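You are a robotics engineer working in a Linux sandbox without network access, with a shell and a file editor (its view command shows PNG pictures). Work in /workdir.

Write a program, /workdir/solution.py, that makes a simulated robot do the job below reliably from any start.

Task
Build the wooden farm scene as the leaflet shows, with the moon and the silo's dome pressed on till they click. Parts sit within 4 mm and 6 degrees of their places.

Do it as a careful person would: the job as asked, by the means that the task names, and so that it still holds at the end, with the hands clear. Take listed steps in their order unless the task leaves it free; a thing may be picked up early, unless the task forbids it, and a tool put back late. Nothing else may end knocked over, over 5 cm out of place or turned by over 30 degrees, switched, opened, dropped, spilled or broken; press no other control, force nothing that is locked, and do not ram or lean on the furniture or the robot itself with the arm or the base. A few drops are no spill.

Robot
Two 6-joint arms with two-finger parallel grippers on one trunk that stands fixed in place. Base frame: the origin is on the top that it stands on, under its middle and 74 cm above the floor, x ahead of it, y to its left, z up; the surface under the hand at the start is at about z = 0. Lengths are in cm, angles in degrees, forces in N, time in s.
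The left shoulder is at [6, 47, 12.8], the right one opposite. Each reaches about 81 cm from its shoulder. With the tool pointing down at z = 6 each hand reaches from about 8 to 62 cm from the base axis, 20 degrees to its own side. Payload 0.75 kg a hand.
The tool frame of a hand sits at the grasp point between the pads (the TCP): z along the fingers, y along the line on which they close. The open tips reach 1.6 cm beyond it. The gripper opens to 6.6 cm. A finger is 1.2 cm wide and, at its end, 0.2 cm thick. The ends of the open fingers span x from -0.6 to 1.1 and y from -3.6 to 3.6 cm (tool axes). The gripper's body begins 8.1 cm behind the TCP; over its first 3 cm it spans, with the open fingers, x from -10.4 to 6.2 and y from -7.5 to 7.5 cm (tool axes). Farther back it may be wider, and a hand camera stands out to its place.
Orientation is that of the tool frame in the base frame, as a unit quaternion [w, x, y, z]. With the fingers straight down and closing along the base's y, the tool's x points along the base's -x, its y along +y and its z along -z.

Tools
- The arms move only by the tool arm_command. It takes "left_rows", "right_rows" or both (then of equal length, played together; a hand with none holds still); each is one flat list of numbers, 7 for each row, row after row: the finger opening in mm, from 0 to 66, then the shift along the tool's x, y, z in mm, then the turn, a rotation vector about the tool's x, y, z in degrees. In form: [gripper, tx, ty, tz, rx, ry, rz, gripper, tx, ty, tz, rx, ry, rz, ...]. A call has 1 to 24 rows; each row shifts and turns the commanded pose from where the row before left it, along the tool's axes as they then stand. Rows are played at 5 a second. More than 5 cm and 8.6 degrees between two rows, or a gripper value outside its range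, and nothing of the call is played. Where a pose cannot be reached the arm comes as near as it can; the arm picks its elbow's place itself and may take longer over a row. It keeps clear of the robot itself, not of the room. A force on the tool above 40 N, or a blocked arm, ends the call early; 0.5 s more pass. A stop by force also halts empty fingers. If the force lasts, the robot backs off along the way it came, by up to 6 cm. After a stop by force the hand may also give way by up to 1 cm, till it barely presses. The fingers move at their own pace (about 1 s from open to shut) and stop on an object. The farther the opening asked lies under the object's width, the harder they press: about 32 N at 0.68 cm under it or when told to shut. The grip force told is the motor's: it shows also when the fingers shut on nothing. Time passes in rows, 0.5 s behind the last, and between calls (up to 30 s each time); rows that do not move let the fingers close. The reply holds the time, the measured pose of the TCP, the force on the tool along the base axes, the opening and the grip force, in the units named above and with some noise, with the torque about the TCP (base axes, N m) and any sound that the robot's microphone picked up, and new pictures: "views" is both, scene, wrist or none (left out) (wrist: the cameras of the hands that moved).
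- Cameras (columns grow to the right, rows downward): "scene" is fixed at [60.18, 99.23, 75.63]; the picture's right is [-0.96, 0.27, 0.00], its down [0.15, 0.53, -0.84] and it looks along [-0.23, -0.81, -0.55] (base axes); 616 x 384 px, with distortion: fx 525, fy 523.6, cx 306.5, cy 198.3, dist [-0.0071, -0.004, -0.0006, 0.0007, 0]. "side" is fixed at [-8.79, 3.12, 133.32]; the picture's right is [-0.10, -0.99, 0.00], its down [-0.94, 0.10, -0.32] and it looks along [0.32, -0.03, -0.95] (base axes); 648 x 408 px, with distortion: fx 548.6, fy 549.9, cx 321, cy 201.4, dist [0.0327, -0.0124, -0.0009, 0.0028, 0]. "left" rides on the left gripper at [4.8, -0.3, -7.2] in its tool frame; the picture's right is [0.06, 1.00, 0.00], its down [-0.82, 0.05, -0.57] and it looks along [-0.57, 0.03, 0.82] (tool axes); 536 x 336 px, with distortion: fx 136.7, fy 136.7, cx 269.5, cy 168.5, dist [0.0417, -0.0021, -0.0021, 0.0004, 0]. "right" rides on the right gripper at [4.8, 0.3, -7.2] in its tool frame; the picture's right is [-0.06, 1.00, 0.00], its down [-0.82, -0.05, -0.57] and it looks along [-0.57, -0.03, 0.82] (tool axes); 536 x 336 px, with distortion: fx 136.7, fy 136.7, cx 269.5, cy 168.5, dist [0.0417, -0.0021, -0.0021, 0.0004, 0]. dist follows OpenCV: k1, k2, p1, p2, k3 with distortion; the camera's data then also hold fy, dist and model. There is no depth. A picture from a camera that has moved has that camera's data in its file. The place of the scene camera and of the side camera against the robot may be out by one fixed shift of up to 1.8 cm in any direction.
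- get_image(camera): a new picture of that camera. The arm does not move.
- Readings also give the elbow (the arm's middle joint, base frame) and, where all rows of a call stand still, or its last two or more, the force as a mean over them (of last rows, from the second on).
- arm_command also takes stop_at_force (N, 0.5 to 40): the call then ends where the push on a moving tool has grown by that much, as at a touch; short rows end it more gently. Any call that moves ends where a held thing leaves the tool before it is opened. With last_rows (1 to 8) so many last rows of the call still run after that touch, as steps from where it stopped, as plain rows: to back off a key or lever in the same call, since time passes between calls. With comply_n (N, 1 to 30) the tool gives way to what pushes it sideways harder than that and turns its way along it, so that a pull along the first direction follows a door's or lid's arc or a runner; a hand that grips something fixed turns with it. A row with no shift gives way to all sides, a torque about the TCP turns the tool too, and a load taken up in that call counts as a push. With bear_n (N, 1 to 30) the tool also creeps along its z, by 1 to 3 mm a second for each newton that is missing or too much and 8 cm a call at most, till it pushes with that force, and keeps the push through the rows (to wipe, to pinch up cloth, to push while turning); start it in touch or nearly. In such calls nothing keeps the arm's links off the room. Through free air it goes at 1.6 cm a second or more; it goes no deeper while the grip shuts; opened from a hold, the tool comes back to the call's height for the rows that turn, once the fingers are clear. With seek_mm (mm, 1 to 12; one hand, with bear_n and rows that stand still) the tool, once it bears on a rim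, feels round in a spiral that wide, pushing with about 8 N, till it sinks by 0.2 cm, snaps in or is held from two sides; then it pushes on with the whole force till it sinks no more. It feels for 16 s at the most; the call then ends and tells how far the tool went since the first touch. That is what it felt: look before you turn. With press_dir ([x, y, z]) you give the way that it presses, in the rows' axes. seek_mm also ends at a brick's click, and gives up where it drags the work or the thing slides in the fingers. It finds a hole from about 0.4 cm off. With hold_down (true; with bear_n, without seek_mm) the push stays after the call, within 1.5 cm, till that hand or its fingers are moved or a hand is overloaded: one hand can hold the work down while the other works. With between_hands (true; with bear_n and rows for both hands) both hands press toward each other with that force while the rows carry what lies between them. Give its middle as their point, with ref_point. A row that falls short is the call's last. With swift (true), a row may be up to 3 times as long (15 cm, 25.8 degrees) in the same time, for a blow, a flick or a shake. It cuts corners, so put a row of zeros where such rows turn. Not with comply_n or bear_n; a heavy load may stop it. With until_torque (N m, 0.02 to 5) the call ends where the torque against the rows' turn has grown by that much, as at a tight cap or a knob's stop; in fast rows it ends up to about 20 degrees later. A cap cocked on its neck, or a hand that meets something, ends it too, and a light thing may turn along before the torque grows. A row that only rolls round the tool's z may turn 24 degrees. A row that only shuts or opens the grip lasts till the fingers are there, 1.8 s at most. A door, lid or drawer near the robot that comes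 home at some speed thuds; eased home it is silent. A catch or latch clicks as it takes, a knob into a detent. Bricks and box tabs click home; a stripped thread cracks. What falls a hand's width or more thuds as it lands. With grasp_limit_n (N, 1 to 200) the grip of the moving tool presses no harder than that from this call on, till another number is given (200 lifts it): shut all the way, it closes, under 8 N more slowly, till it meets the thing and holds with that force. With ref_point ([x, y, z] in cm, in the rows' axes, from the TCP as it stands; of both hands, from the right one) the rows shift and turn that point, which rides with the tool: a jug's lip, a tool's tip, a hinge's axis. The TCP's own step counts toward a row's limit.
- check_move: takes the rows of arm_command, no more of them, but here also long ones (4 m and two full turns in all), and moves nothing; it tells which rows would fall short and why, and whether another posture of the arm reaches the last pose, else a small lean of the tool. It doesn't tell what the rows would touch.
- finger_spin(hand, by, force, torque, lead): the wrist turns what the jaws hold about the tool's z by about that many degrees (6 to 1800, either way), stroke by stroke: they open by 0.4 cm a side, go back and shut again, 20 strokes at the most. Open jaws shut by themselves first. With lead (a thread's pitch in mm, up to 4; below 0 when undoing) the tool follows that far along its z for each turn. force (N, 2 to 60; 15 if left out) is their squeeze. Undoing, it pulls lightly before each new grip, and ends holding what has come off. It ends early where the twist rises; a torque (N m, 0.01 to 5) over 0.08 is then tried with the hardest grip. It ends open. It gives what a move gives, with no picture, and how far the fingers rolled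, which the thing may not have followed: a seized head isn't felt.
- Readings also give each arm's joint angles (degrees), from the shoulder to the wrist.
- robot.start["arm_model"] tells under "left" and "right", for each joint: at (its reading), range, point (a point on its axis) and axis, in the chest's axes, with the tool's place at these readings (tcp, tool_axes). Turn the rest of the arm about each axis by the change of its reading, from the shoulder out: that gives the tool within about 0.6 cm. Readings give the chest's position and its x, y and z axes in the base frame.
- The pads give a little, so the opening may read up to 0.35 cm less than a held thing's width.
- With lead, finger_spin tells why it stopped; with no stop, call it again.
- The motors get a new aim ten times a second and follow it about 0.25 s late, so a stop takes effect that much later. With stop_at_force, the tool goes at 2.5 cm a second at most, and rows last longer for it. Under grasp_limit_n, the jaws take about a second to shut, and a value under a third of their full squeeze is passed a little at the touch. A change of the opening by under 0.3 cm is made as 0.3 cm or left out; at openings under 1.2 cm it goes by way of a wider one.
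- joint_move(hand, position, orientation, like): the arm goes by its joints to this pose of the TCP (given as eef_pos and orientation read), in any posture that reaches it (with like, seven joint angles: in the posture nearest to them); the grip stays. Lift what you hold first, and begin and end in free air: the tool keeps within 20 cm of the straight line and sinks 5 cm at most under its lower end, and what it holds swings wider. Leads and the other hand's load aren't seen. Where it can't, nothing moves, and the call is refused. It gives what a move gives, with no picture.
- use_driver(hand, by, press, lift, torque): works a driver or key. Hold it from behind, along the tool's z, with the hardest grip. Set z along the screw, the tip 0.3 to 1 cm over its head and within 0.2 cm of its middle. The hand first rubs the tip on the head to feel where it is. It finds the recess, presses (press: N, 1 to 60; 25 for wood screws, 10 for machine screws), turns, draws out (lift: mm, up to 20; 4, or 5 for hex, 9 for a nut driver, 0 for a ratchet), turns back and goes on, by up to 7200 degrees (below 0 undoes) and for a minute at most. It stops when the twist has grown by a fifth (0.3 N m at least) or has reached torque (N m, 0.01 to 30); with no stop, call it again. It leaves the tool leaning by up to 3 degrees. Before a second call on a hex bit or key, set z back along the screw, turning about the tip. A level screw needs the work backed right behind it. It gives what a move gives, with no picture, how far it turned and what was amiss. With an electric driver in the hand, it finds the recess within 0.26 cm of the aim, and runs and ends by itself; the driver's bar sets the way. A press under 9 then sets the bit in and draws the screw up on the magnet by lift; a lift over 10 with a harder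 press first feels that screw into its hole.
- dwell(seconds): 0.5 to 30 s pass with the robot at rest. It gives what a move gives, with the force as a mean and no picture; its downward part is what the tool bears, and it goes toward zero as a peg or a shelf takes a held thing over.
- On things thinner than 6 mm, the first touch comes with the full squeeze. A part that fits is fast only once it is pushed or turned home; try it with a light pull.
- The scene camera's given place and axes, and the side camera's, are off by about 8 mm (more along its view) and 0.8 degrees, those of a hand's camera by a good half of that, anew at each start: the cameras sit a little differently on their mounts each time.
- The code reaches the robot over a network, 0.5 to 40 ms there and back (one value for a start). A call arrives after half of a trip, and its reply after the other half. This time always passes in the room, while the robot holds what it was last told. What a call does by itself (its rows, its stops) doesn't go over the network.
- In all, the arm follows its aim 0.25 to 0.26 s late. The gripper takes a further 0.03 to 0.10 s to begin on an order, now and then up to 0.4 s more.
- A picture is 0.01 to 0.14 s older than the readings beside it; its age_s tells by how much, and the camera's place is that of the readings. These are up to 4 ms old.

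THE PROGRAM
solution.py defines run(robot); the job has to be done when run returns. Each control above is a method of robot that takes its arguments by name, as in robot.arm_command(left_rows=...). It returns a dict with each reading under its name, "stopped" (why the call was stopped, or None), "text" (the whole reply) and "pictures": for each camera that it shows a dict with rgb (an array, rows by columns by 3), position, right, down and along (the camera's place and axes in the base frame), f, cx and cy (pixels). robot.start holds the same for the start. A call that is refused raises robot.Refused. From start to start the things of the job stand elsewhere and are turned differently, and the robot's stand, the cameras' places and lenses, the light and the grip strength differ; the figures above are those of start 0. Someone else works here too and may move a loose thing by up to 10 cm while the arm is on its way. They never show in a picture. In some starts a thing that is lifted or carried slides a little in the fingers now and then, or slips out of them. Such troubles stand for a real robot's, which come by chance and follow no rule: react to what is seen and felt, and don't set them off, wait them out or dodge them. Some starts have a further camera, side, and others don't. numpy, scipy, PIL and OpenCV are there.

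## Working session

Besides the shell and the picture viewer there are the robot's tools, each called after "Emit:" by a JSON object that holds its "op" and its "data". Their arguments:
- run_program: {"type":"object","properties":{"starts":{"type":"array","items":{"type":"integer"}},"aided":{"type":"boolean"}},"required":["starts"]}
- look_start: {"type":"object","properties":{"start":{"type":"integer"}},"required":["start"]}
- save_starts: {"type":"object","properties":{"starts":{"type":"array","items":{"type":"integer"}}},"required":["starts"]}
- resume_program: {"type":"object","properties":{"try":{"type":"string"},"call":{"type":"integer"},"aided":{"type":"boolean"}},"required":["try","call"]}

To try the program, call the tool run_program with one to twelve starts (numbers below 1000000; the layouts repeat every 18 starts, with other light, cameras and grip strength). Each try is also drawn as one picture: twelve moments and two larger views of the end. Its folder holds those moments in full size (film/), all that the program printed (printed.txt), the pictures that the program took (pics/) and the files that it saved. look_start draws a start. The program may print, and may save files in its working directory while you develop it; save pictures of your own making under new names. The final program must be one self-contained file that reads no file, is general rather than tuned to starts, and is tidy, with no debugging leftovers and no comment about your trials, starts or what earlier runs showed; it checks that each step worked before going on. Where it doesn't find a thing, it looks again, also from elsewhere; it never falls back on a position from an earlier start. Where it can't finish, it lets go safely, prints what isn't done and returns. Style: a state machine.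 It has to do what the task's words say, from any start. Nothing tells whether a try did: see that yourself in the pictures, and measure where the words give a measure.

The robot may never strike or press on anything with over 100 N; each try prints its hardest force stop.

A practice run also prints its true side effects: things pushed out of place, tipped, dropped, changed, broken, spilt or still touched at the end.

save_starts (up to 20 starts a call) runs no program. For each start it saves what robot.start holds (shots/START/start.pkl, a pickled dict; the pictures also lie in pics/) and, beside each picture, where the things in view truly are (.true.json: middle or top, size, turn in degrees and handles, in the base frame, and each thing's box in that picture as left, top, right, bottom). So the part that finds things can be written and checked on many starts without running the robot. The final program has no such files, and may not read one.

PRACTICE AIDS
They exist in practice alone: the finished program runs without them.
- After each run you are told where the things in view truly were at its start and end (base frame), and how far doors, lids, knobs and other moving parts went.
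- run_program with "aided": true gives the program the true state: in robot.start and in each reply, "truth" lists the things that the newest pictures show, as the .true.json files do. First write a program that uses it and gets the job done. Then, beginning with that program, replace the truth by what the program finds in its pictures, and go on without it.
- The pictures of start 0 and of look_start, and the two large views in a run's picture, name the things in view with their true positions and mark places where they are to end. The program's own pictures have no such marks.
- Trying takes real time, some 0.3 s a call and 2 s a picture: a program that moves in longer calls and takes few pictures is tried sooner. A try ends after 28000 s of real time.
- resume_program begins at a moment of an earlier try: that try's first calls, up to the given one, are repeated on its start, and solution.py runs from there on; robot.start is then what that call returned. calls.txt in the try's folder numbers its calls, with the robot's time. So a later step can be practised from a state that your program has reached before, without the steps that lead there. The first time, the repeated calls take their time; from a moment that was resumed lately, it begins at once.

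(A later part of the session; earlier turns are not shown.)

```bash
cd /workdir/dev; cat src/d_see.py
```

```text
# ---------------------------------------------------------------- seeing

# Each colour as the mean and the spread of log brightness, log red/green and log blue/green.
COLOURS = {
    "grass": ((4.55, -0.49, -0.74), (0.35, 0.09, 0.14)),
    "fir": ((3.95, -0.46, -0.72), (0.27, 0.14, 0.14)),
    "moss": ((4.15, -0.3, -0.74), (0.3, 0.12, 0.12)),
    "pine": ((3.97, -0.48, -0.45), (0.3, 0.18, 0.1)),
    "lime": ((4.35, 0.05, -1.28), (0.3, 0.07, 0.25)),
    "teal": ((4.3, -0.87, 0.0), (0.35, 0.3, 0.08)),
    "navy": ((3.8, 0.01, 0.28), (0.3, 0.07, 0.09)),
    "red": ((4.35, 1.0, -0.3), (0.4, 0.19, 0.12)),
    "maroon": ((4.27, 0.63, -0.33), (0.35, 0.11, 0.11)),
    "soil": ((4.1, 0.8, -0.42), (0.35, 0.18, 0.12)),
    "orange": ((4.45, 0.75, -0.85), (0.3, 0.14, 0.18)),
    "bark": ((3.7, 0.5, -0.5), (0.3, 0.18, 0.2)),
    "hole": ((3.8, -0.1, -0.6), (0.35, 0.25, 0.25)),
    "black": ((3.75, 0.06, -0.1), (0.3, 0.08, 0.1)),
    "slate": ((4.2, 0.02, -0.03), (0.22, 0.04, 0.06)),
    "grey": ((4.62, 0.04, -0.07), (0.33, 0.05, 0.07)),
    "white": ((5.1, 0.07, -0.16), (0.3, 0.05, 0.07)),
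    "cream": ((5.33, 0.04, -0.14), (0.25, 0.05, 0.07)),
    "sand": ((5.1, 0.19, -0.43), (0.25, 0.06, 0.07)),
    "wood": ((4.8, 0.25, -0.42), (0.4, 0.1, 0.14)),
    "mat": ((4.72, 0.195, -0.295), (0.25, 0.03, 0.04)),
    "table": ((5.12, 0.115, -0.245), (0.22, 0.022, 0.03)),
}

# The resemblance from which a part counts as found for want of a better match, and as plainly found.
LIKE, PLAIN = 0.45, 0.62


def likeness(tone, colour, distinct=False, shaded=False):
    """From 0 to 1, how much these tones look like colour: if distinct, rather than like the ground; if shaded, in any light."""
    def off(name):
        apart, spread = tone - COLOURS[name][0], np.array(COLOURS[name][1])
        if shaded:
            spread = spread + np.clip(-apart[..., :1], 0.1, 1) * [0.3, 0.06, 0.08]
        return ((apart / spread) ** 2).sum(-1)

    if colour not in COLOURS:
        return np.zeros(tone.shape[:-1])
    own = off(colour)
    alike = 1 / (1 + (own / 9) ** 3)
    return alike / (1 + np.exp(np.clip(own - np.minimum(off("mat"), off("table")) + 3, -40, 40) / 2)) if distinct else alike


class View:
    """A picture from a hand's camera; screens are the bodies of the robot that may hide things in it."""

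    def __init__(self, picture, place, screens, tint=0, slack=(0.04, 0.15)):
        self.pose, self.screens, self.slack = place, screens, slack
        self.focal = np.array([picture["f"], picture.get("fy", picture["f"])])
        self.middle = np.array([picture["cx"], picture["cy"]]) - 0.5
        self.bend = np.array(picture.get("dist", np.zeros(5)), float)
        rgb = np.float32(picture["rgb"])
        self.size = np.array(rgb.shape[1::-1])
        self.light = cv2.GaussianBlur((rgb / 255) ** 2, (0, 0), 0.5)
        r, g, b = np.moveaxis(np.log(cv2.GaussianBlur(rgb, (0, 0), 0.6) + 10), 2, 0)
        self.tone = np.float32(np.dstack([(r + g + b) / 3, r - g, b - g]) - tint)

    def project(self, points, place=None):
        local = apply(inv(self.pose if place is None else place), points)
        x, y = np.moveaxis(local[..., :2] / np.maximum(local[..., 2:], 0.01), -1, 0)
        k1, k2, p1, p2, k3 = self.bend
        far = np.maximum(1, np.hypot(x, y) / 3)
        x, y = x / far, y / far
        r = x * x + y * y
        grow = 1 + r * (k1 + r * (k2 + r * k3))
        return self.middle + self.focal * np.stack([x * grow + 2 * p1 * x * y + p2 * (r + 2 * x * x),
                                                    y * grow + p1 * (r + 2 * y * y) + 2 * p2 * x * y], -1)

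    def rays(self, pixels):
        flat = cv2.undistortPoints(((pixels - self.middle) / self.focal).reshape(-1, 1, 2), np.eye(3), self.bend)
        return unit(np.insert(flat.reshape(-1, 2), 2, 1, axis=1)) @ self.pose[:3, :3].T

    def inside(self, pixels, border=4):
        return ((pixels > border) & (pixels < self.size - 1 - border)).all(-1)

    def cover(self, bodies, grow=0.0):
        """The pixels in which these bodies lie."""
        rays = self.rays(np.dstack(np.meshgrid(*(np.arange(0.5, n, 2) for n in self.size))))
        hit = np.zeros(len(rays), bool)
        for shape, T in bodies:
            eye, local = apply(inv(T), self.pose[:3, 3]), rays @ T[:3, :3]
            for solid in shape.solids:
                hit |= np.isfinite(solid.entry(eye, local, grow))
        return cv2.resize(np.float32(hit).reshape(self.size[::-1] // 2), tuple(self.size)) > 0.5


def sample(image, pixels):
    return cv2.remap(image, np.float32(pixels), None, cv2.INTER_CUBIC, borderMode=cv2.BORDER_REPLICATE)


def distance(points, bodies):
    return np.min([solid.distance(apply(inv(T), points)) for shape, T in bodies for solid in shape.solids], 0)


def unhidden(eye, points, bodies, grow=0.08):
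    free = np.ones(len(points), bool)
    if len(points):
        middle = points.mean(0)
        way, size = middle - eye, norm(points - middle).max()
        for shape, T in bodies:
            to = apply(T, shape.centre) - eye
            if norm(to - way * np.clip(to @ way / (way @ way), 0, 1)) < shape.radius + size + 2 * grow:
                start, rays = apply(inv(T), eye), (points - eye) @ T[:3, :3]
                for solid in shape.solids:
                    free &= (1 - solid.entry(start, rays, grow)) * norm(rays) < 0.25
    return free


class Edges:
    """The edges of a shape that a camera at place should show, and what its picture has near them."""

    def __init__(self, view, place, shape, T, others, step=2):
        self.view, self.place = view, place
        eye = apply(inv(T), place[:3, 3])
        rays = shape.points - eye
        facing = (shape.normals * rays[:, None]).sum(2) < 0
        outline = facing[:, 0] != facing[:, 1]
        i = np.flatnonzero(outline | (facing[:, 0] & shape.marked))
        at = view.project(apply(T, shape.points[i]), place)
        along = (view.project(apply(T, shape.points[i] + 0.01 * shape.along[i]), place) - at) / 0.01
        keep = view.inside(at)
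        keep &= np.diff(np.floor(np.cumsum(norm(along) * shape.length[i] * keep) / step), prepend=0) > 0
        i, at, along = i[keep], at[keep], along[keep]
        self.world = apply(T, shape.points[i])
        keep = unhidden(place[:3, 3], self.world, view.screens, 0.15) & unhidden(place[:3, 3], self.world, others)
        for number, solid in enumerate(shape.solids):
            keep &= (shape.owner[i] == number) | (solid.entry(eye, rays[i], -0.005) > 0.995)
        i, self.at, self.world = i[keep], at[keep], self.world[keep]
        self.own, self.outline = shape.points[i], outline[i]
        onward = np.where(outline[i, None], shape.normals[i].sum(1), shape.inward[i, 1])
        across = unit(along[keep] @ [[0, 1], [-1, 0]])
        way = ((view.project(apply(T, self.own + 0.01 * onward), place) - self.at) * across).sum(1)
        self.across = across * np.where(way < 0, -1, 1)[:, None]
        self.before = shape.colours[i, 1 - facing[i, 0]]
        self.beyond = np.where(outline[i], "", shape.colours[i, 1])
        self.boldness = np.where(self.before == self.beyond, 0.25, 1)

    def evidence(self, steps, distinct=False):
        tone = sample(self.view.tone, self.at[:, None] + steps[:, None] * self.across[:, None])
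        found = np.zeros((2, *tone.shape[:2]))
        for side, colours in enumerate((self.before, self.beyond)):
            for colour in set(colours):
                found[side, colours == colour] = likeness(tone[colours == colour], colour, distinct, not distinct)
        return found

    def match_colour(self, reach):
        """Finds, across each edge, where the one colour gives way to the other."""
        steps = np.arange(-14.5, 15) * reach / 10
        before, beyond = self.evidence(steps, True)
        total = np.cumsum(np.pad(before - beyond, ((0, 0), (1, 0))), 1)
        drop = (2 * total[:, 5:-5] - total[:, :-10] - total[:, 10:]) / 5
        places = np.arange(-10, 11) * reach / 10
        best = (drop * np.exp(-0.3 * (places / reach) ** 2)).argmax(1)
        self.miss, self.weight = places[best], drop[np.arange(len(best)), best].clip(0, 1) ** 2

    def match_contrast(self, reach):
        """Finds, across each edge, the steepest change that has the right colour beside it."""
        steps = np.arange(-reach - 1.5, reach + 1.6, 0.5)
        line = self.at[:, None] + steps[:, None] * self.across[:, None]
        light = sum(sample(self.view.light, line + k * (self.across @ [[0, 1], [-1, 0]])[:, None]) for k in (-0.8, 0, 0.8)) / 3
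        shade = 255 * np.sqrt(light.clip(0))
        slope, contrast = norm(light[:, 3:] - light[:, :-3]), norm(shade[:, 4:-1] - shade[:, 1:-4])
        places = steps[1:-4] + 0.75
        (inner, _), (outer, beyond) = self.evidence(places - 1.5), self.evidence(places + 1.5)
        right = np.maximum(inner, beyond)
        right = np.where((self.before == self.beyond)[:, None], inner * beyond, right * (1 - 0.5 * outer * inner))
        peak = (slope[:, 1:-1] >= slope[:, 2:]) & (slope[:, 1:-1] > slope[:, :-2])
        merit = peak * np.sqrt(contrast) * (0.15 + right) * np.exp(-0.5 * (places / reach) ** 2)
        row, best = np.arange(len(merit)), merit.argmax(1)
        a, b, c = (slope[row, best + k] for k in range(3))
        self.miss = places[best] + 0.25 * np.clip((a - c) / (a - 2 * b + c - 1e-6), -1, 1)
        self.weight = peak[row, best] * np.clip((contrast[row, best] - 5) / 15, 0, 1) * np.clip(0.15 + 1.5 * right[row, best], 0, 1)

    def match(self, reach):
        self.miss = self.weight = np.zeros(len(self.at))
        if len(self.at):
            (self.match_colour if reach > 3 else self.match_contrast)(reach)
        return self

    @property
    def borne_out(self):
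        return (self.boldness * self.weight / (1 + (self.left / 0.8) ** 4)).sum()

    def rates(self):
        """The pixels across each edge for a cm along each base axis."""
        moved = self.view.project(self.world + 1e-3 * np.eye(3)[:, None], self.place)
        return ((moved - self.at) * self.across).sum(2).T / 1e-3


class Guess:
    """Where a shape is thought to be, and by how many cm and degrees that may be out in the axes of frame."""

    def __init__(self, shape, place, spread, frame=None):
        self.shape, self.first, self.change = shape, place, np.zeros(6)
        self.frame = shift(*place[:3, 3]) if frame is None else frame
        self.spread = np.array(spread) * [1, 1, 1, DEG, DEG, DEG] + 1e-6
        self.edges, self.doubt = [], self.spread

    @property
    def pose(self):
        return self.frame @ nudge(np.eye(4), self.change) @ inv(self.frame) @ self.first

    @property
    def expected(self):
        return sum(edges.boldness.sum() for edges in self.edges)

    @property
    def borne_out(self):
        return sum(edges.borne_out for edges in self.edges)

    @property
    def quality(self):
        """The share of the expected edges that the pictures bear out."""
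        return self.borne_out / (self.expected + 5)


def fit(views, guesses, others=(), reaches=(6, 3, 2, 1.5), step=2):
    """Moves the guesses, and the cameras within their slack, till the edges agree. Returns the cameras' poses."""
    spread = np.concatenate([g.spread for g in guesses] + [np.repeat(v.slack, 3) * [1, 1, 1, DEG, DEG, DEG] for v in views])
    state = np.concatenate([g.change for g in guesses] + [np.zeros(6 * len(views))])
    places = [view.pose for view in views]
    for reach in reaches:
        blocks, found = [], []
        for k, guess in enumerate(guesses):
            rest = [(g.shape, g.pose) for g in guesses if g is not guess] + list(others)
            guess.edges = [Edges(v, place, guess.shape, guess.pose, rest, step).match(reach) for v, place in zip(views, places)]
            pivot, axes = apply(guess.frame, guess.change[:3]), guess.frame[:3, :3]
            for m, edges in enumerate(guess.edges, len(guesses)):
                rates, block = edges.rates(), np.zeros((len(edges.at), len(state)))
                block[:, 6 * k:6 * k + 6] = np.hstack([rates @ axes, np.cross(edges.world - pivot, rates) @ axes])
                block[:, 6 * m:6 * m + 6] = -np.hstack([rates, np.cross(edges.world - edges.place[:3, 3], rates)])
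                blocks.append(block)
                found.append(edges)
        J, change = np.vstack(blocks), np.zeros(len(state))
        miss, weight = np.concatenate([e.miss for e in found]), np.concatenate([e.weight for e in found])
        for scale in np.maximum(0.4, reach * np.array([1, 0.7, 0.5, 0.35, 0.3])):
            trust = weight / (1 + ((miss - J @ change) / scale) ** 2) ** 2 / max(0.6, reach / 4) ** 2
            H = J.T @ (J * trust[:, None]) + np.diag(spread ** -2)
            change = np.linalg.solve(H, J.T @ (trust * miss) - state / spread ** 2)
        state = state + change
        for edges, block in zip(found, blocks):
            edges.left = edges.miss - block @ change
        doubt = np.sqrt(np.diag(np.linalg.inv(H))).reshape(-1, 6)
        for k, guess in enumerate(guesses):
            guess.change, guess.doubt = state[6 * k:6 * k + 6], doubt[k]
        places = [nudge(view.pose, d) for view, d in zip(views, state.reshape(-1, 6)[len(guesses):])]
    return places


def best_fit(views, shape, starts, spread, others, frame=None):
    """The best of the fits from these poses, by colour first or by contrast alone."""
    guesses = []
    for start, reaches in itertools.product(starts, ((3, 3, 2, 1.5), (8, 5, 3, 2, 1.5))):
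        guesses.append(Guess(shape, start, spread, shift(*apply(start, shape.centre)) if frame is None else frame))
        fit(views, guesses[-1:], others, reaches)
    return max(guesses, key=lambda guess: guess.quality)


def hole_evidence(place, views):
    """From -1 to 1, whether the views that face the back of a disc in this pose show a dark hole in it."""
    spots = apply(place, [(0, 0, 0)] + [(*p, 0) for p in circle(0, 0, 1, 6)])
    shades = [sample(v.tone, v.project(spots)[None])[0, :, 0] for v in views if unit(spots[0] - v.pose[:3, 3]) @ place[:3, 2] > 0.4]
    return np.clip(sum((np.median(shade[1:]) - shade[0]) / 0.1 - 1 for shade in shades), -1, 1)


def refind(part, place, views, others):
    """Fits a part near this pose, whichever way up it is: resting level, unless the views tell otherwise."""
    def merit(guess):
        sunk = max(0, -0.3 - apply(guess.pose, part.shape.corners)[:, 2].min())
        hole = 0.2 * hole_evidence(guess.pose, views) if part.name == "moon" else 0
        return guess.expected * (guess.quality - 0.3 - sunk + hole + 0.02 * guess.pose[2, 2])

    spread = 1, 1, 0.3, 5, 5, 10
    free = max((best_fit(views, part.shape, [place @ flip], spread, others) for flip in part.flips), key=merit)
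    if free.quality < 0.7:
        starts = [shift(*way * 1.2 * axis) @ free.pose for axis in np.eye(3) for way in (1, -1)]
        free = max(free, best_fit(views, part.shape, starts, spread, others), key=merit)
    if tilt_of(free.pose) > 8 or part.name in RACK or part.name in HOLES:
        return free
    flat = best_fit(views, part.shape, [level(free.pose, free.pose[2, 3])], (1, 1, 0.3, 0.4, 0.4, 10), others)
    return flat if flat.quality > free.quality - 0.04 else free


def green_patch(view):
    """The largest patch of grass at the plinth's height: its area, and its middle and turn as a pose."""
    cell = 0.25
    ground = np.insert(np.dstack(np.meshgrid(np.arange(5, 62, cell), np.arange(-40, 40, cell))), 2, DECK, axis=2)
    pixels = view.project(ground)
    green = np.uint8(view.inside(pixels) & (likeness(sample(view.tone, pixels), "grass") > 0.5))
    green = cv2.morphologyEx(cv2.morphologyEx(green, cv2.MORPH_CLOSE, np.ones((5, 5))), cv2.MORPH_OPEN, np.ones((9, 9)))
    outlines = cv2.findContours(green, cv2.RETR_EXTERNAL, cv2.CHAIN_APPROX_SIMPLE)[0]
    if not outlines:
        return 0, None
    largest = max(outlines, key=cv2.contourArea)
    middle, _, angle = cv2.minAreaRect(largest)
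    return cv2.contourArea(largest) * cell ** 2, shift(*(ground[0, 0, :2] + np.array(middle) * cell), DECK) @ turn(EZ, angle)


def sight_plinth(view, shape, expected=None):
    """Fits the plinth in a view whose own pose is doubtful. Returns the best guess, or None."""
    def attempt(place):
        guess = Guess(shape, place, np.zeros(6))
        fit([view], [guess], reaches=(30, 20, 12, 8, 5, 3, 2, 1.5), step=3)
        return guess

    view.slack = 2, 5
    best = None if expected is None else attempt(expected)
    if best is None or best.quality < 0.7:
        area, place = green_patch(view)
        if area > 60:
            best = max((attempt(place @ turn(EZ, 90 * k)) for k in range(4)), key=lambda guess: guess.quality)
    return best if best and best.quality > 0.55 and best.expected > 100 else None


def colour_cast(sightings, plinth):
    """How far a camera's tones lie from the usual ones, judged on the plinth's grey disc and its path."""
    spots = [(*p, 0) for p in circle(*PEGS["silo"], 0.88, 8)] + [(-2.75, y, 0) for y in (-8.4, -7.9, -7.4, -6.9)]
    usual = np.array([(0.01, -0.05)] * 8 + [(0.19, -0.43)] * 4)
    casts = [sample(e.view.tone, e.view.project(apply(plinth, spots), e.place)[None])[0, :, 1:] - usual for e in sightings]
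    return np.array([0, *np.median(np.vstack(casts), 0)])


def rests(part):
    """The poses in which a part lies still with its middle over the origin, the upright one first."""
    hulls = [ConvexHull(solid.corners) for solid in part.shape.solids]
    weight = np.average([solid.corners.mean(0) for solid in part.shape.solids], 0, [hull.volume for hull in hulls])
    planes = np.unique(ConvexHull(part.shape.corners).equations.round(4), axis=0)
    found, kinds = [], []
    for *down, offset in planes[np.argsort(planes[:, 2])]:
        under = weight - np.multiply(down, weight @ down + offset)
        down = np.array([np.hypot(*down[:2]), 0, down[2]] if part.round else down)
        if (planes[:, :3] @ under + planes[:, 3]).max() < 0.01 and all(norm(down - other) > 0.4 for other in kinds):
            kinds.append(down)
            axis = np.cross(down, -EZ)
            T = pose(rot((unit(axis) if norm(axis) > 1e-3 else EY) * np.arccos(np.clip(-down[2], -1, 1))))
            found.append(shift(*-apply(T, part.shape.centre)[:2], -offset) @ T)
    return found


def showing(views, point, others, most=4):
    """Those of these views that show point from near by and from different sides."""
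    ways = {v: v.pose[:3, 3] - point for v in views
            if v.inside(v.project(point), 8) and unhidden(v.pose[:3, 3], point[None], v.screens + others)[0]}
    chosen, taken = [], [EZ]
    while ways and len(chosen) < most:
        chosen.append(max(ways, key=lambda v: min(0.6, 0.1 + norm(unit(ways[v]) - taken).min()) / norm(ways[v]) ** 2))
        taken.append(unit(ways.pop(chosen[-1])))
    return chosen


def blots(views, colour, radius, points, most):
    """Those of these points at which the views best agree on a blot of this colour and size."""
    total, weights = np.zeros(len(points)), np.full(len(points), 0.5 / 35 ** 3)
    for view in views:
        sums = cv2.integral(likeness(view.tone, colour, True))
        pixels, way = view.project(points), points - view.pose[:3, 3]
        half = np.sqrt(sum((view.project(points + radius * axis) - pixels) ** 2 for axis in np.eye(3)))

        def mean(scale):
            (a, b), (c, d) = (np.clip(pixels + k * scale * half + 0.5, 0, view.size).round().astype(int).T for k in (-1, 1))
            return (sums[d, c] - sums[b, c] - sums[d, a] + sums[b, a]) / np.maximum((c - a) * (d - b), 1)

        weight = view.inside(pixels) * unhidden(view.pose[:3, 3], points, view.screens, 0.3) / norm(way) ** 3
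        total += weight * (mean(0.7) - mean(2))
        weights += weight
    merit, found = total / weights, []
    while len(found) < most and merit.max() > 0.05:
        found.append(merit.argmax())
        merit[norm(points - points[found[-1]]) < 2.5] = 0
    return found


def resemblance(guess, colour):
    """How well a fitted guess shows both its edges and its colour."""
    inner, palette = [], {colour} | guess.shape.paints - {"black"}
    for e in guess.edges:
        own = e.at[e.outline & (e.before == colour)]
        if len(own):
            tones = sample(e.view.tone, (own + (own.mean(0) - own) * 0.35)[None])[0]
            inner.append(np.max([likeness(tones, c) + likeness(tones, c, shaded=True) for c in palette], 0) / 2)
    return guess.quality * np.sqrt(np.concatenate(inner).mean()) if inner else 0


def front_evidence(part, views, others):
    """Above zero if a building shows its door or its bare back as its pose has them, below zero if it is turned round."""
    *spots, contrast = (np.array(entry) for entry in FRONTS[part.name])
    evidence = 0
    for view, (sign, T) in itertools.product(views, ((1, part.pose), (-1, part.pose @ turn(EZ, 180)))):
        eye, groups = view.pose[:3, 3], [apply(T, points) for points in spots]
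        facing = unit(groups[0].mean(0) - eye) @ T[:3, 1]
        seen = [view.inside(view.project(points)) & unhidden(eye, points, view.screens + others) for points in groups]
        if facing > 0.25 and min(share.mean() for share in seen) > 0.35:
            mark, wall = (sample(view.tone, view.project(points[share])[None])[0].mean(0) for points, share in zip(groups, seen))
            evidence += sign * facing * np.clip((mark - wall) @ contrast / (contrast @ contrast) - 0.4, -0.4, 0.4)
    return evidence


def search(part, views, ground, others):
    """Looks for a part on these points of the ground. Returns its resemblance and its pose."""
    def merit(guess):
        sunk = max(0, max(-0.4, spot[2] - 1) - apply(guess.pose, part.shape.corners)[:, 2].min())
        free = distance(apply(guess.pose, [part.bulk.centre]), others)[0] > 0
        return free * (resemblance(guess, part.colour) - 0.06 * bool(number) - sunk)

    best = 0, None
    spread, reaches = ((1, 1, 0.6, 8, 8, 15), (10, 7, 5, 3, 3)) if part.name in SLOTS else ((1, 1, 0.3, 4, 4, 15), (5, 3, 3))
    for number, rest in enumerate(rests(part)):
        *middle, height = apply(rest, part.bulk.centre)
        span = 1 if part.round and abs(rest[2, 2]) > 0.99 else 180 if number == 0 and part.name not in SLOTS else 360
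        for spot in ground[blots(views, part.colour, np.median(part.bulk.high - part.bulk.low) / 2, ground + height * EZ, 4 if number else 7)]:
            near = showing(views, spot + height * EZ, others)
            guesses = [Guess(part.shape, shift(*spot) @ turn(EZ, yaw) @ inv(shift(*middle)) @ rest, spread, shift(*spot + height * EZ))
                       for yaw in range(0, span, 30) if near]
            for guess in guesses:
                fit(near, [guess], others, reaches, 3)
            for guess in sorted(guesses, key=lambda g: -g.quality)[:2]:
                fit(near, [guess], others, (3, 2, 2, 1.5))
                if number and max(0.3, best[0] - 0.05) < merit(guess) < PLAIN:
                    guess = max(guess, refind(part, guess.pose, near, others), key=merit)
                best = max(best, (merit(guess), guess.pose), key=lambda b: b[0])
        if best[0] > PLAIN:
            break
    return best


def sight_rack(views, parts, others):
    """Finds the row of holders by the boards that stand in them. Returns the best guess."""
    cell, low = 0.5, np.array([0, -60])
    ground = np.mgrid[0:150, 0:240].transpose(1, 2, 0) * cell + low
    origins, yaws = ground[40:120:2, 30:210:2].reshape(-1, 2), np.arange(0, 360, 6)
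    merit, filled = np.zeros((len(yaws), len(origins))), Shape()
    for name, at in RACK.items():
        filled.join(parts[name].shape, shift(*at, MAT))
    for name, height, span in (("sky", 12.5, (-10, 10)), ("wide hill", 7.5, (-10, 10)),
                               ("green hill", 4.5, (-4.5, 2)), ("ploughed hill", 4.2, (-2.5, 4.5))):
        seen = []
        for view in views:
            pixels = view.project(np.insert(ground, 2, height, axis=2))
            seen.append(view.inside(pixels) * likeness(sample(view.tone, pixels), parts[name].colour))
        seen = np.log(np.mean(seen, 0) + 0.1)
        for (k, yaw), x in itertools.product(enumerate(yaws), np.linspace(*span, 7)):
            i, j = ((origins + apply(turn(EZ, yaw), (RACK[name][0] + x, RACK[name][1], 0))[:2] - low) / cell).round().astype(int).T
            merit[k] += seen[i, j]
    k, i = np.unravel_index(merit.argmax(), merit.shape)
    guess = Guess(filled.done(), shift(*origins[i]) @ turn(EZ, yaws[k]), (2, 2, 0.1, 0.1, 0.1, 6))
    fit(views, [guess], others, (10, 6, 4, 3, 2, 1.5), 3)
    return guess
```

```bash
cd /workdir/dev; cat src/e_rig.py src/f_plan.py
```

```text
# ---------------------------------------------------------------- moving and looking

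class Setback(Exception):
    """A step did not work; the job may try it again."""


def camera_pose(picture):
    u, _, v = np.linalg.svd(np.array([picture["right"], picture["down"], picture["along"]]).T)
    return pose(u @ v, picture["position"])


def heading(azimuth, slant):
    """A direction that leans by slant from straight down toward azimuth."""
    return turn(EZ, azimuth)[:3, :3] @ turn(EY, -slant)[:3, :3] @ -EZ


SIGHT = turn(EY, -10)
GAZES = np.array([turn(EZ, azimuth) @ turn(EY, 180 - slant) @ turn(EZ, roll) for slant in (0, 15, 30, 42, 54, 66, 78, 90)
                  for azimuth in range(0, 360, 15 if slant > 20 else 45 if slant else 360) for roll in range(0, 360, 20)])


class Rig:
    """The two arms, their cameras and the ways to move them. surroundings() lists what stands about."""

    def __init__(self, robot, surroundings):
        self.robot, self.surroundings = robot, surroundings
        self.arms = {hand: Arm(hand, robot.start) for hand in HANDS}
        self.heard = False
        for hand, arm in self.arms.items():
            arm.mount = arm.given_mount = inv(arm.told) @ camera_pose(robot.start["pictures"][hand])
            arm.tint = np.zeros(3)
            robot.joint_move(hand=hand, position=robot.start[hand + "_eef_pos"], orientation=robot.start[hand + "_orientation"])

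    def other(self, arm):
        return self.arms[OTHER[arm.hand]]

    def obstacles(self, arm):
        other = self.other(arm)
        return Obstacles(self.surroundings() + other.bodies(hold=other.carried))

    def command(self, arm, rows, **options):
        """Plays rows; tells whether all of them were played as given."""
        reply = self.robot.arm_command(**{arm.hand + "_rows": [float(v) for row in rows for v in row]}, **options)
        self.heard |= "snap" in reply["text"]
        for each in self.arms.values():
            each.read(reply)
        whole = not (reply["stopped"] or "out of reach" in reply["text"] or "bear_n" in options)
        if not whole:
            arm.take_aim(arm.motors)
            arm.meant = arm.q
        return whole

    def play(self, arm, aims, pace=3.5, rest=1, **options):
        """Leads the motors through these aims, with at most pace cm to a row."""
        rows, passed = [], []
        for start, end in zip([arm.aim] + aims, aims):
            count, excess = 0, 1.1
            while excess > 1:
                count = int(count * excess) + 1
                joints = np.linspace(start, end, count + 1)
                poses = [arm.frames(q)[-1] for q in joints]
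                steps = np.array([gap(inv(a) @ b, np.eye(4)) for a, b in zip(poses, poses[1:])])
                excess = max(norm(steps[:, :3]).max(), norm(steps[:, 3:]).max() / (2.3 * DEG), np.abs(end - start).max() / count / 3) / pace
            rows += [[10 * arm.opening, *(10 * step[:3]), *(step[3:] / DEG)] for step in steps]
            passed += list(joints[1:])
        rows += [[10 * arm.opening, 0, 0, 0, 0, 0, 0]] * rest
        passed += [passed[-1] if passed else arm.aim] * rest
        for k in range(0, len(rows), 24):
            for aim in passed[k:k + 24]:
                arm.take_aim(aim)
            if not self.command(arm, rows[k:k + 24], **options):
                return False
        return True

    def follow(self, arm, path, blind=False, pace=3.5, rest=0):
        """Leads the joints along path, allowing for sag and friction; if blind, the lag that they have is not made up for."""
        start = arm.meant if blind else arm.q
        sag, drag, aims = arm.aim - arm.drag - start, arm.drag, []
        for a, b in zip([start, *path], path):
            drag, before = np.where(np.abs(b - a) > 0.04 + 0.15 * arm.friction, arm.friction * np.sign(b - a), drag), drag
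            aims += [q + sag + drag for q in ((a, b) if np.abs(drag - before).max() > 0.3 else (b,))]
        arm.meant = path[-1]
        if not self.play(arm, aims, pace, rest):
            raise Setback(f"the {arm.hand} arm was stopped on its way")

    def steer(self, arm, tool, blind=False, pace=1.0, rest=0):
        """Moves the tool straight to this pose."""
        start = arm.frames(arm.meant if blind else arm.q)[-1]
        way = gap(tool, start)
        count = int(max(norm(way[:3]), 15 * norm(way[3:])) / pace) + 1
        poses = np.array([nudge(start, way * (k + 1) / count) for k in range(count)])
        if not arm.reaches(poses):
            raise Setback(f"the {arm.hand} arm cannot reach there")
        self.follow(arm, arm.solve(poses, within=False), blind, pace + 1, rest)

    def relax(self, arm):
        """Takes back the part of the aim that only presses."""
        self.play(arm, [arm.aim - arm.meant + arm.q], rest=0)
        arm.meant = arm.q

    def grip(self, arm, opening, **options):
        """Moves the fingers, and waits till they are still."""
        opening = float(np.clip(opening, 0, WIDEST))
        if opening != arm.opening:
            arm.opening = opening
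            for _ in range(4):
                before = arm.width
                self.play(arm, [], rest=2, **options)
                if abs(arm.width - before) < 0.03:
                    break

    def travel(self, arm, goal, first=True):
        """Takes the arm through free air to these joints, if need be after parking the idle arm; tells whether there was a way."""
        if np.isnan(goal).any():
            return False
        obstacles, other = self.obstacles(arm), self.other(arm)
        path = route(arm, goal, obstacles, ROOM) or route(arm, goal, obstacles, 0.6 * ROOM)
        if not path and first and not other.load and not other.parked and self.travel(other, PARKED, False):
            note("NB parked other")
            return self.travel(arm, goal, False)
        if not path: note("NB hard route", arm.hand)
        path = path or route(arm, goal, obstacles, 0.6 * ROOM, 1) or route(arm, goal, obstacles, 0.4 * ROOM, 2)
        if not path:
            return False
        last = ([arm.q] + path)[-2] - goal
        self.follow(arm, path[:-1] + [goal + last * min(0.5, 5 / (norm(last * REACH_PER_DEGREE) + 1e-6))], rest=1)
        self.follow(arm, [goal], pace=1.5, rest=2)
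        return True

    def park(self, arm):
        if not arm.parked and not self.travel(arm, PARKED):
            raise Setback(f"the {arm.hand} arm has no way out")
        if not arm.load:
            self.grip(arm, WIDEST)

    def view(self, arm, picture=None):
        picture = picture or self.robot.get_image(camera=arm.hand)["pictures"][arm.hand]
        screens = arm.bodies()[:2] + self.other(arm).bodies()
        return View(picture, arm.tool @ arm.mount, screens, arm.tint)

    def face(self, arm, target, way, distance, roll=None, shown=None, also=(), room=3.0):
        """Brings the camera to where it sees target from about this way and distance; tells whether it could.

        shown(eye) may give the share of the subject that is in sight; also are further bodies to keep clear of.
        """
        ranges = np.repeat([1, 1.25, 1.6], len(GAZES))
        tools = np.tile(GAZES @ inv(SIGHT), (3, 1, 1))
        sights = np.tile(GAZES[:, :3, 2], (3, 1))
        eyes = target - sights * distance * ranges[:, None]
        tools[:, :3, 3] = eyes - tools[:, :3, :3] @ arm.mount[:3, 3]
        joints = arm.solve(tools)
        cost = strain(joints) + 2 * np.log(ranges) + 3 * norm(sights - unit(way)) ** 2 + norm(joints - arm.q) / 400
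        if roll is not None:
            cost += ((joints[:, 5] - roll) / 60) ** 2
        other = self.other(arm)
        obstacles = Obstacles(self.surroundings() + other.bodies(hold=other.carried) + list(also))
        options, seen = [], {}
        for k in np.argsort(cost):
            if not np.isfinite(cost[k]) or (len(options) >= 4 and cost[k] > sorted(options)[3][0]):
                break
            key = tuple(eyes[k].round())
            if key not in seen:
                seen[key] = shown(eyes[k]) if shown else 1
            if seen[key] > 0.2 and obstacles.clearance(arm.bodies(joints[k], WIDEST), room, room) >= room:
                options.append((cost[k] + 4 * (1 - seen[key]), k))
        arrived = any(self.travel(arm, joints[k]) for _, k in sorted(options)[:4])
        if arrived:
            self.grip(arm, WIDEST)
        return arrived


def calibrate(arms, sightings, plinth):
    """Finds the joint offsets, the camera mounts and the plinth's pose that fit all sightings (arm, read joints, edges).

    Returns the plinth's pose and each sighting's typical miss in pixels.
    """
    spread = np.array(([3] * 6 + [0.4] * 3 + [0.5 * DEG] * 3) * 2 + [10, 10, 0.1, 0.1 * DEG, 0.1 * DEG, 20 * DEG])
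    plinth = level(plinth, DECK)

    def misses(x):
        x = x * spread
        for arm, own in zip(arms, x[:24].reshape(2, 12)):
            arm.offsets, arm.mount = own[:6], nudge(arm.given_mount, own[6:])
        place = nudge(plinth, x[24:])
        return [((e.view.project(apply(place, e.own), arm.frames(read + arm.offsets)[-1] @ arm.mount) - e.at) * e.across).sum(1) - e.miss
                for arm, read, e in sightings]

    weights = 0.5 * np.concatenate([np.sqrt(e.weight * (np.abs(e.left) < 0.8)) for _, _, e in sightings])
    x = least_squares(lambda x: np.concatenate([np.concatenate(misses(x)) * weights, x]), np.zeros(30), method="lm", ftol=1e-4).x
    return nudge(plinth, (x * spread)[24:]), np.array([np.median(np.abs(miss)) for miss in misses(x)])


# ---------------------------------------------------------------- choosing grasps

STAND_OFF, LIFT = 5.0, 3.5 * EZ
Way = namedtuple("Way", "cost take put between aside", defaults=((), False))
Hold = namedtuple("Hold", "arm grasp")
MEETINGS = np.array([shift(x, y, z) @ turn(EZ, yaw) @ turn(EY, lean) for lean in (0, 30, -30, 60, -60, 90, -90)
                     for x, z in ((24, 22), (30, 28)) for y in (0, 8, -8) for yaw in range(0, 360, 20)])


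class Grasp:
    """A way to hold a part; tool is the tool's pose in the part's axes."""

    def __init__(self, tool, pinch, cost=0.0):
        self.tool, self.pinch, self.width, self.cost = tool, pinch, pinch[2], cost


def squared(hold, former):
    """The hold nearest to this one that the former can become by sliding and turning between the pads."""
    x, _, z, _, pitch, _ = gap(hold @ inv(former), np.eye(4))
    return shift(x, 0, z) @ turn(EY, pitch / DEG) @ former


def hand_bodies(tool, width):
    return [(FINGERS[side], tool @ shift(y=side * width / 2)) for side in FINGERS] + [(PALM, tool)]


def grasps(part, pinches=None):
    """The ways to hold a part. A board is held by its edges only as it has to be when it lies flat: with the very tips."""
    found, itself = [], Obstacles([(part.shape, np.eye(4))])
    for pinch in pinches or part.pinches:
        point, axis, _ = pinch
        edgewise, inward = part.name in SLOTS and not axis[1], EY if axis[2] else -EZ
        closings = (axis, -axis) if len(part.turns) == 1 or axis[2] else (axis,)
        for slant, ahead, closing in itertools.product(range(-171, 181, 9), (1.42,) if edgewise else (0.3, 0.75, 1.2), closings):
            tool = pose(np.array([np.cross(closing, inward), closing, inward]).T, point) @ turn(EY, slant) @ shift(-0.25, 0, -ahead)
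            pad = apply(tool, [(0.25, 0, z) for z in np.arange(TIP, -0.8, -0.1)])
            bite = 0.1 * sum(solid.distance(pad - (point @ axis) * axis * (not axis[2])) < 0 for solid in part.shape.solids).sum()
            lever = norm((point - part.shape.centre)[:2]) * (0.06 if part.shape.radius > 4 else 0.3)
            if (not edgewise or abs(tool[1, 2]) > 0.98) and itself.clearance([(PALM, tool)], 0.5) >= 0.5:
                found.append(Grasp(tool, pinch, 1.6 / bite - 0.66 + 0.5 * min(2, (slant / 60) ** 2) + lever))
    return found


class Stance:
    """An arm at a part: the part's pose, how wide the fingers may open there, and how awkward it is."""

    def __init__(self, arm, grasp, place, obstacles, lift):
        self.arm, self.grasp, self.place, self.tool = arm, grasp, place, place @ grasp.tool
        self.cost, self.opening = np.inf, None
        backed = arm.solve(np.array([self.tool @ shift(z=-back) for back in (0, 1.5, 3, STAND_OFF)]))
        lifted = arm.solve(np.array([shift(*lift * share) @ self.tool for share in (0.5, 1)]))
        effort, room, elbow_room = strain(np.vstack([backed, lifted])).max(), 1.5, 3.0
        for spare in (0.5, 1.2, 2.2) if np.isfinite(effort) else ():
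            opening = min(WIDEST, grasp.width + spare)
            for q, width in zip([*backed, *lifted], [opening] * 4 + [grasp.width] * 2 * (spare == 0.5)):
                links = arm.bodies(q, width)
                room = obstacles.clearance(links[:2], room, 0)
                if room > 0 and spare == 0.5:
                    elbow_room = obstacles.clearance(links[2:], elbow_room, 0.3)
                if room <= 0 or elbow_room <= 0.3:
                    return
            cost = effort + 0.3 / (room + 0.1) + 0.6 / elbow_room + 0.5 / spare
            if cost < self.cost:
                self.cost, self.opening = cost, opening


class Station:
    """The poses, all equally good, in which a part may be taken or set down, and the best stance for each grasp."""

    def __init__(self, places, obstacles, lift):
        self.places, self.obstacles, self.lift = np.reshape(places, (-1, 4, 4)), obstacles, np.array(lift)
        self.known, self.special = {}, {}

    def efforts(self, arm, grasp):
        return strain(arm.solve(self.places @ grasp.tool)) + 0.61

    def stance(self, arm, grasp):
        if (arm, grasp) not in self.known:
            best, efforts = None, self.efforts(arm, grasp)
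            for k in np.argsort(efforts)[:14]:
                if efforts[k] < (best.cost - 0.1 if best else np.inf):
                    stance = Stance(arm, grasp, self.places[k], self.special.get(arm, self.obstacles), self.lift)
                    if stance.cost < (best.cost if best else np.inf):
                        best = stance
            self.known[arm, grasp] = best
        return self.known[arm, grasp]


def carries(arms, options, stations, most=1):
    """The best ways to serve all these stations with one arm and one grasp, as (cost, stances)."""
    hopes = [(grasp.cost + sum(s.efforts(arm, grasp).min(initial=np.inf) for s in stations), arm, grasp) for arm in arms for grasp in options]
    found = []
    for hope, arm, grasp in sorted(hopes, key=lambda h: h[0]):
        if hope >= (found[most - 1][0] - 0.05 * len(found) / most if len(found) >= most else np.inf):
            break
        stances = list(itertools.takewhile(bool, (station.stance(arm, grasp) for station in stations)))
        if len(stances) == len(stations):
            found = sorted(found + [(grasp.cost + sum(s.cost for s in stances), stances)], key=lambda f: f[0])
    return found[:most]


def towing(arms, path, obstacles):
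    """The arm and the grasp on the plinth that get farthest along this path, and how far that is."""
    options = []
    for arm, tips, side, slant in itertools.product(arms, PLINTH_GRIPS, (0, 180), range(-30, 31, 10)):
        grasp = tips @ turn(EZ, side) @ turn(EY, 180 + slant) @ shift(-0.3, 0, -TIP)
        efforts = []
        for place in path:
            joints = arm.solve(np.array([place @ grasp @ shift(z=-back) for back in (0, STAND_OFF)]))
            if strain(joints).max() > 1 or obstacles.clearance(arm.bodies(joints[0], WIDEST), 1) < 1:
                break
            efforts.append(strain(joints).max())
        options.append((len(efforts) - max(efforts, default=0) - abs(slant) / 10, arm, grasp, len(efforts)))
    return max(options, key=lambda option: option[0])[1:]


def relay(takes, puts, places, obstacles, in_air):
    """The best change from one of the grasps that take a part to one that puts it, at one of these poses.

    In the air one hand passes it to the other. Returns [(cost, the four stances)], or [].
    """
    def apart(a, b):
        still = Obstacles(hand_bodies(a.tool, a.width))
        return all(still.clearance(hand_bodies(b.tool @ shift(z=-back), b.width + 1.2), 0.3, 0.25) > 0.25 for back in (0, 2.5, STAND_OFF))

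    def effort(stance):
        tools = places @ stance.grasp.tool
        both = sum(strain(stance.arm.solve(tools @ shift(z=-back))) for back in (0, STAND_OFF))
        return np.where(in_air | (tools[:, 2, 2] < -0.3), both / 2, np.inf)

    @functools.cache
    def there(own, k, other):
        helper = other.arm.bodies(other.arm.solve(places[k] @ other.grasp.tool, within=False), other.grasp.width) if other else []
        return Stance(own.arm, own.grasp, places[k], obstacles.plus(helper), LIFT * (not in_air))

    places, best, tried = np.array(places).reshape(-1, 4, 4), [], 0
    efforts = {stance: effort(stance) for _, (stance,) in takes + puts}
    pairs = [(a + b + (efforts[take] + efforts[put]).min(initial=np.inf), a + b, take, put)
             for a, (take,) in takes for b, (put,) in puts if take.arm is not put.arm or not in_air]
    for hope, cost, take, put in sorted(pairs, key=lambda pair: pair[0]):
        if hope + 1.7 + tried / 100 >= (best[0][0] if best else np.inf) or tried > 3000:
            break
        if in_air and not (apart(take.grasp, put.grasp) and apart(put.grasp, take.grasp)):
            continue
        both = efforts[take] + efforts[put]
        for k in np.argsort(both, kind="stable")[:min(25, np.isfinite(both).sum())]:
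            middle = there(take, k, in_air and put), there(put, k, in_air and take)
            total, tried = cost + middle[0].cost + middle[1].cost, tried + 1
            if total < (best[0][0] if best else np.inf):
                best = [(total, [take, *middle, put])]
            if total < hope + 1.9:
                break
    return best
```

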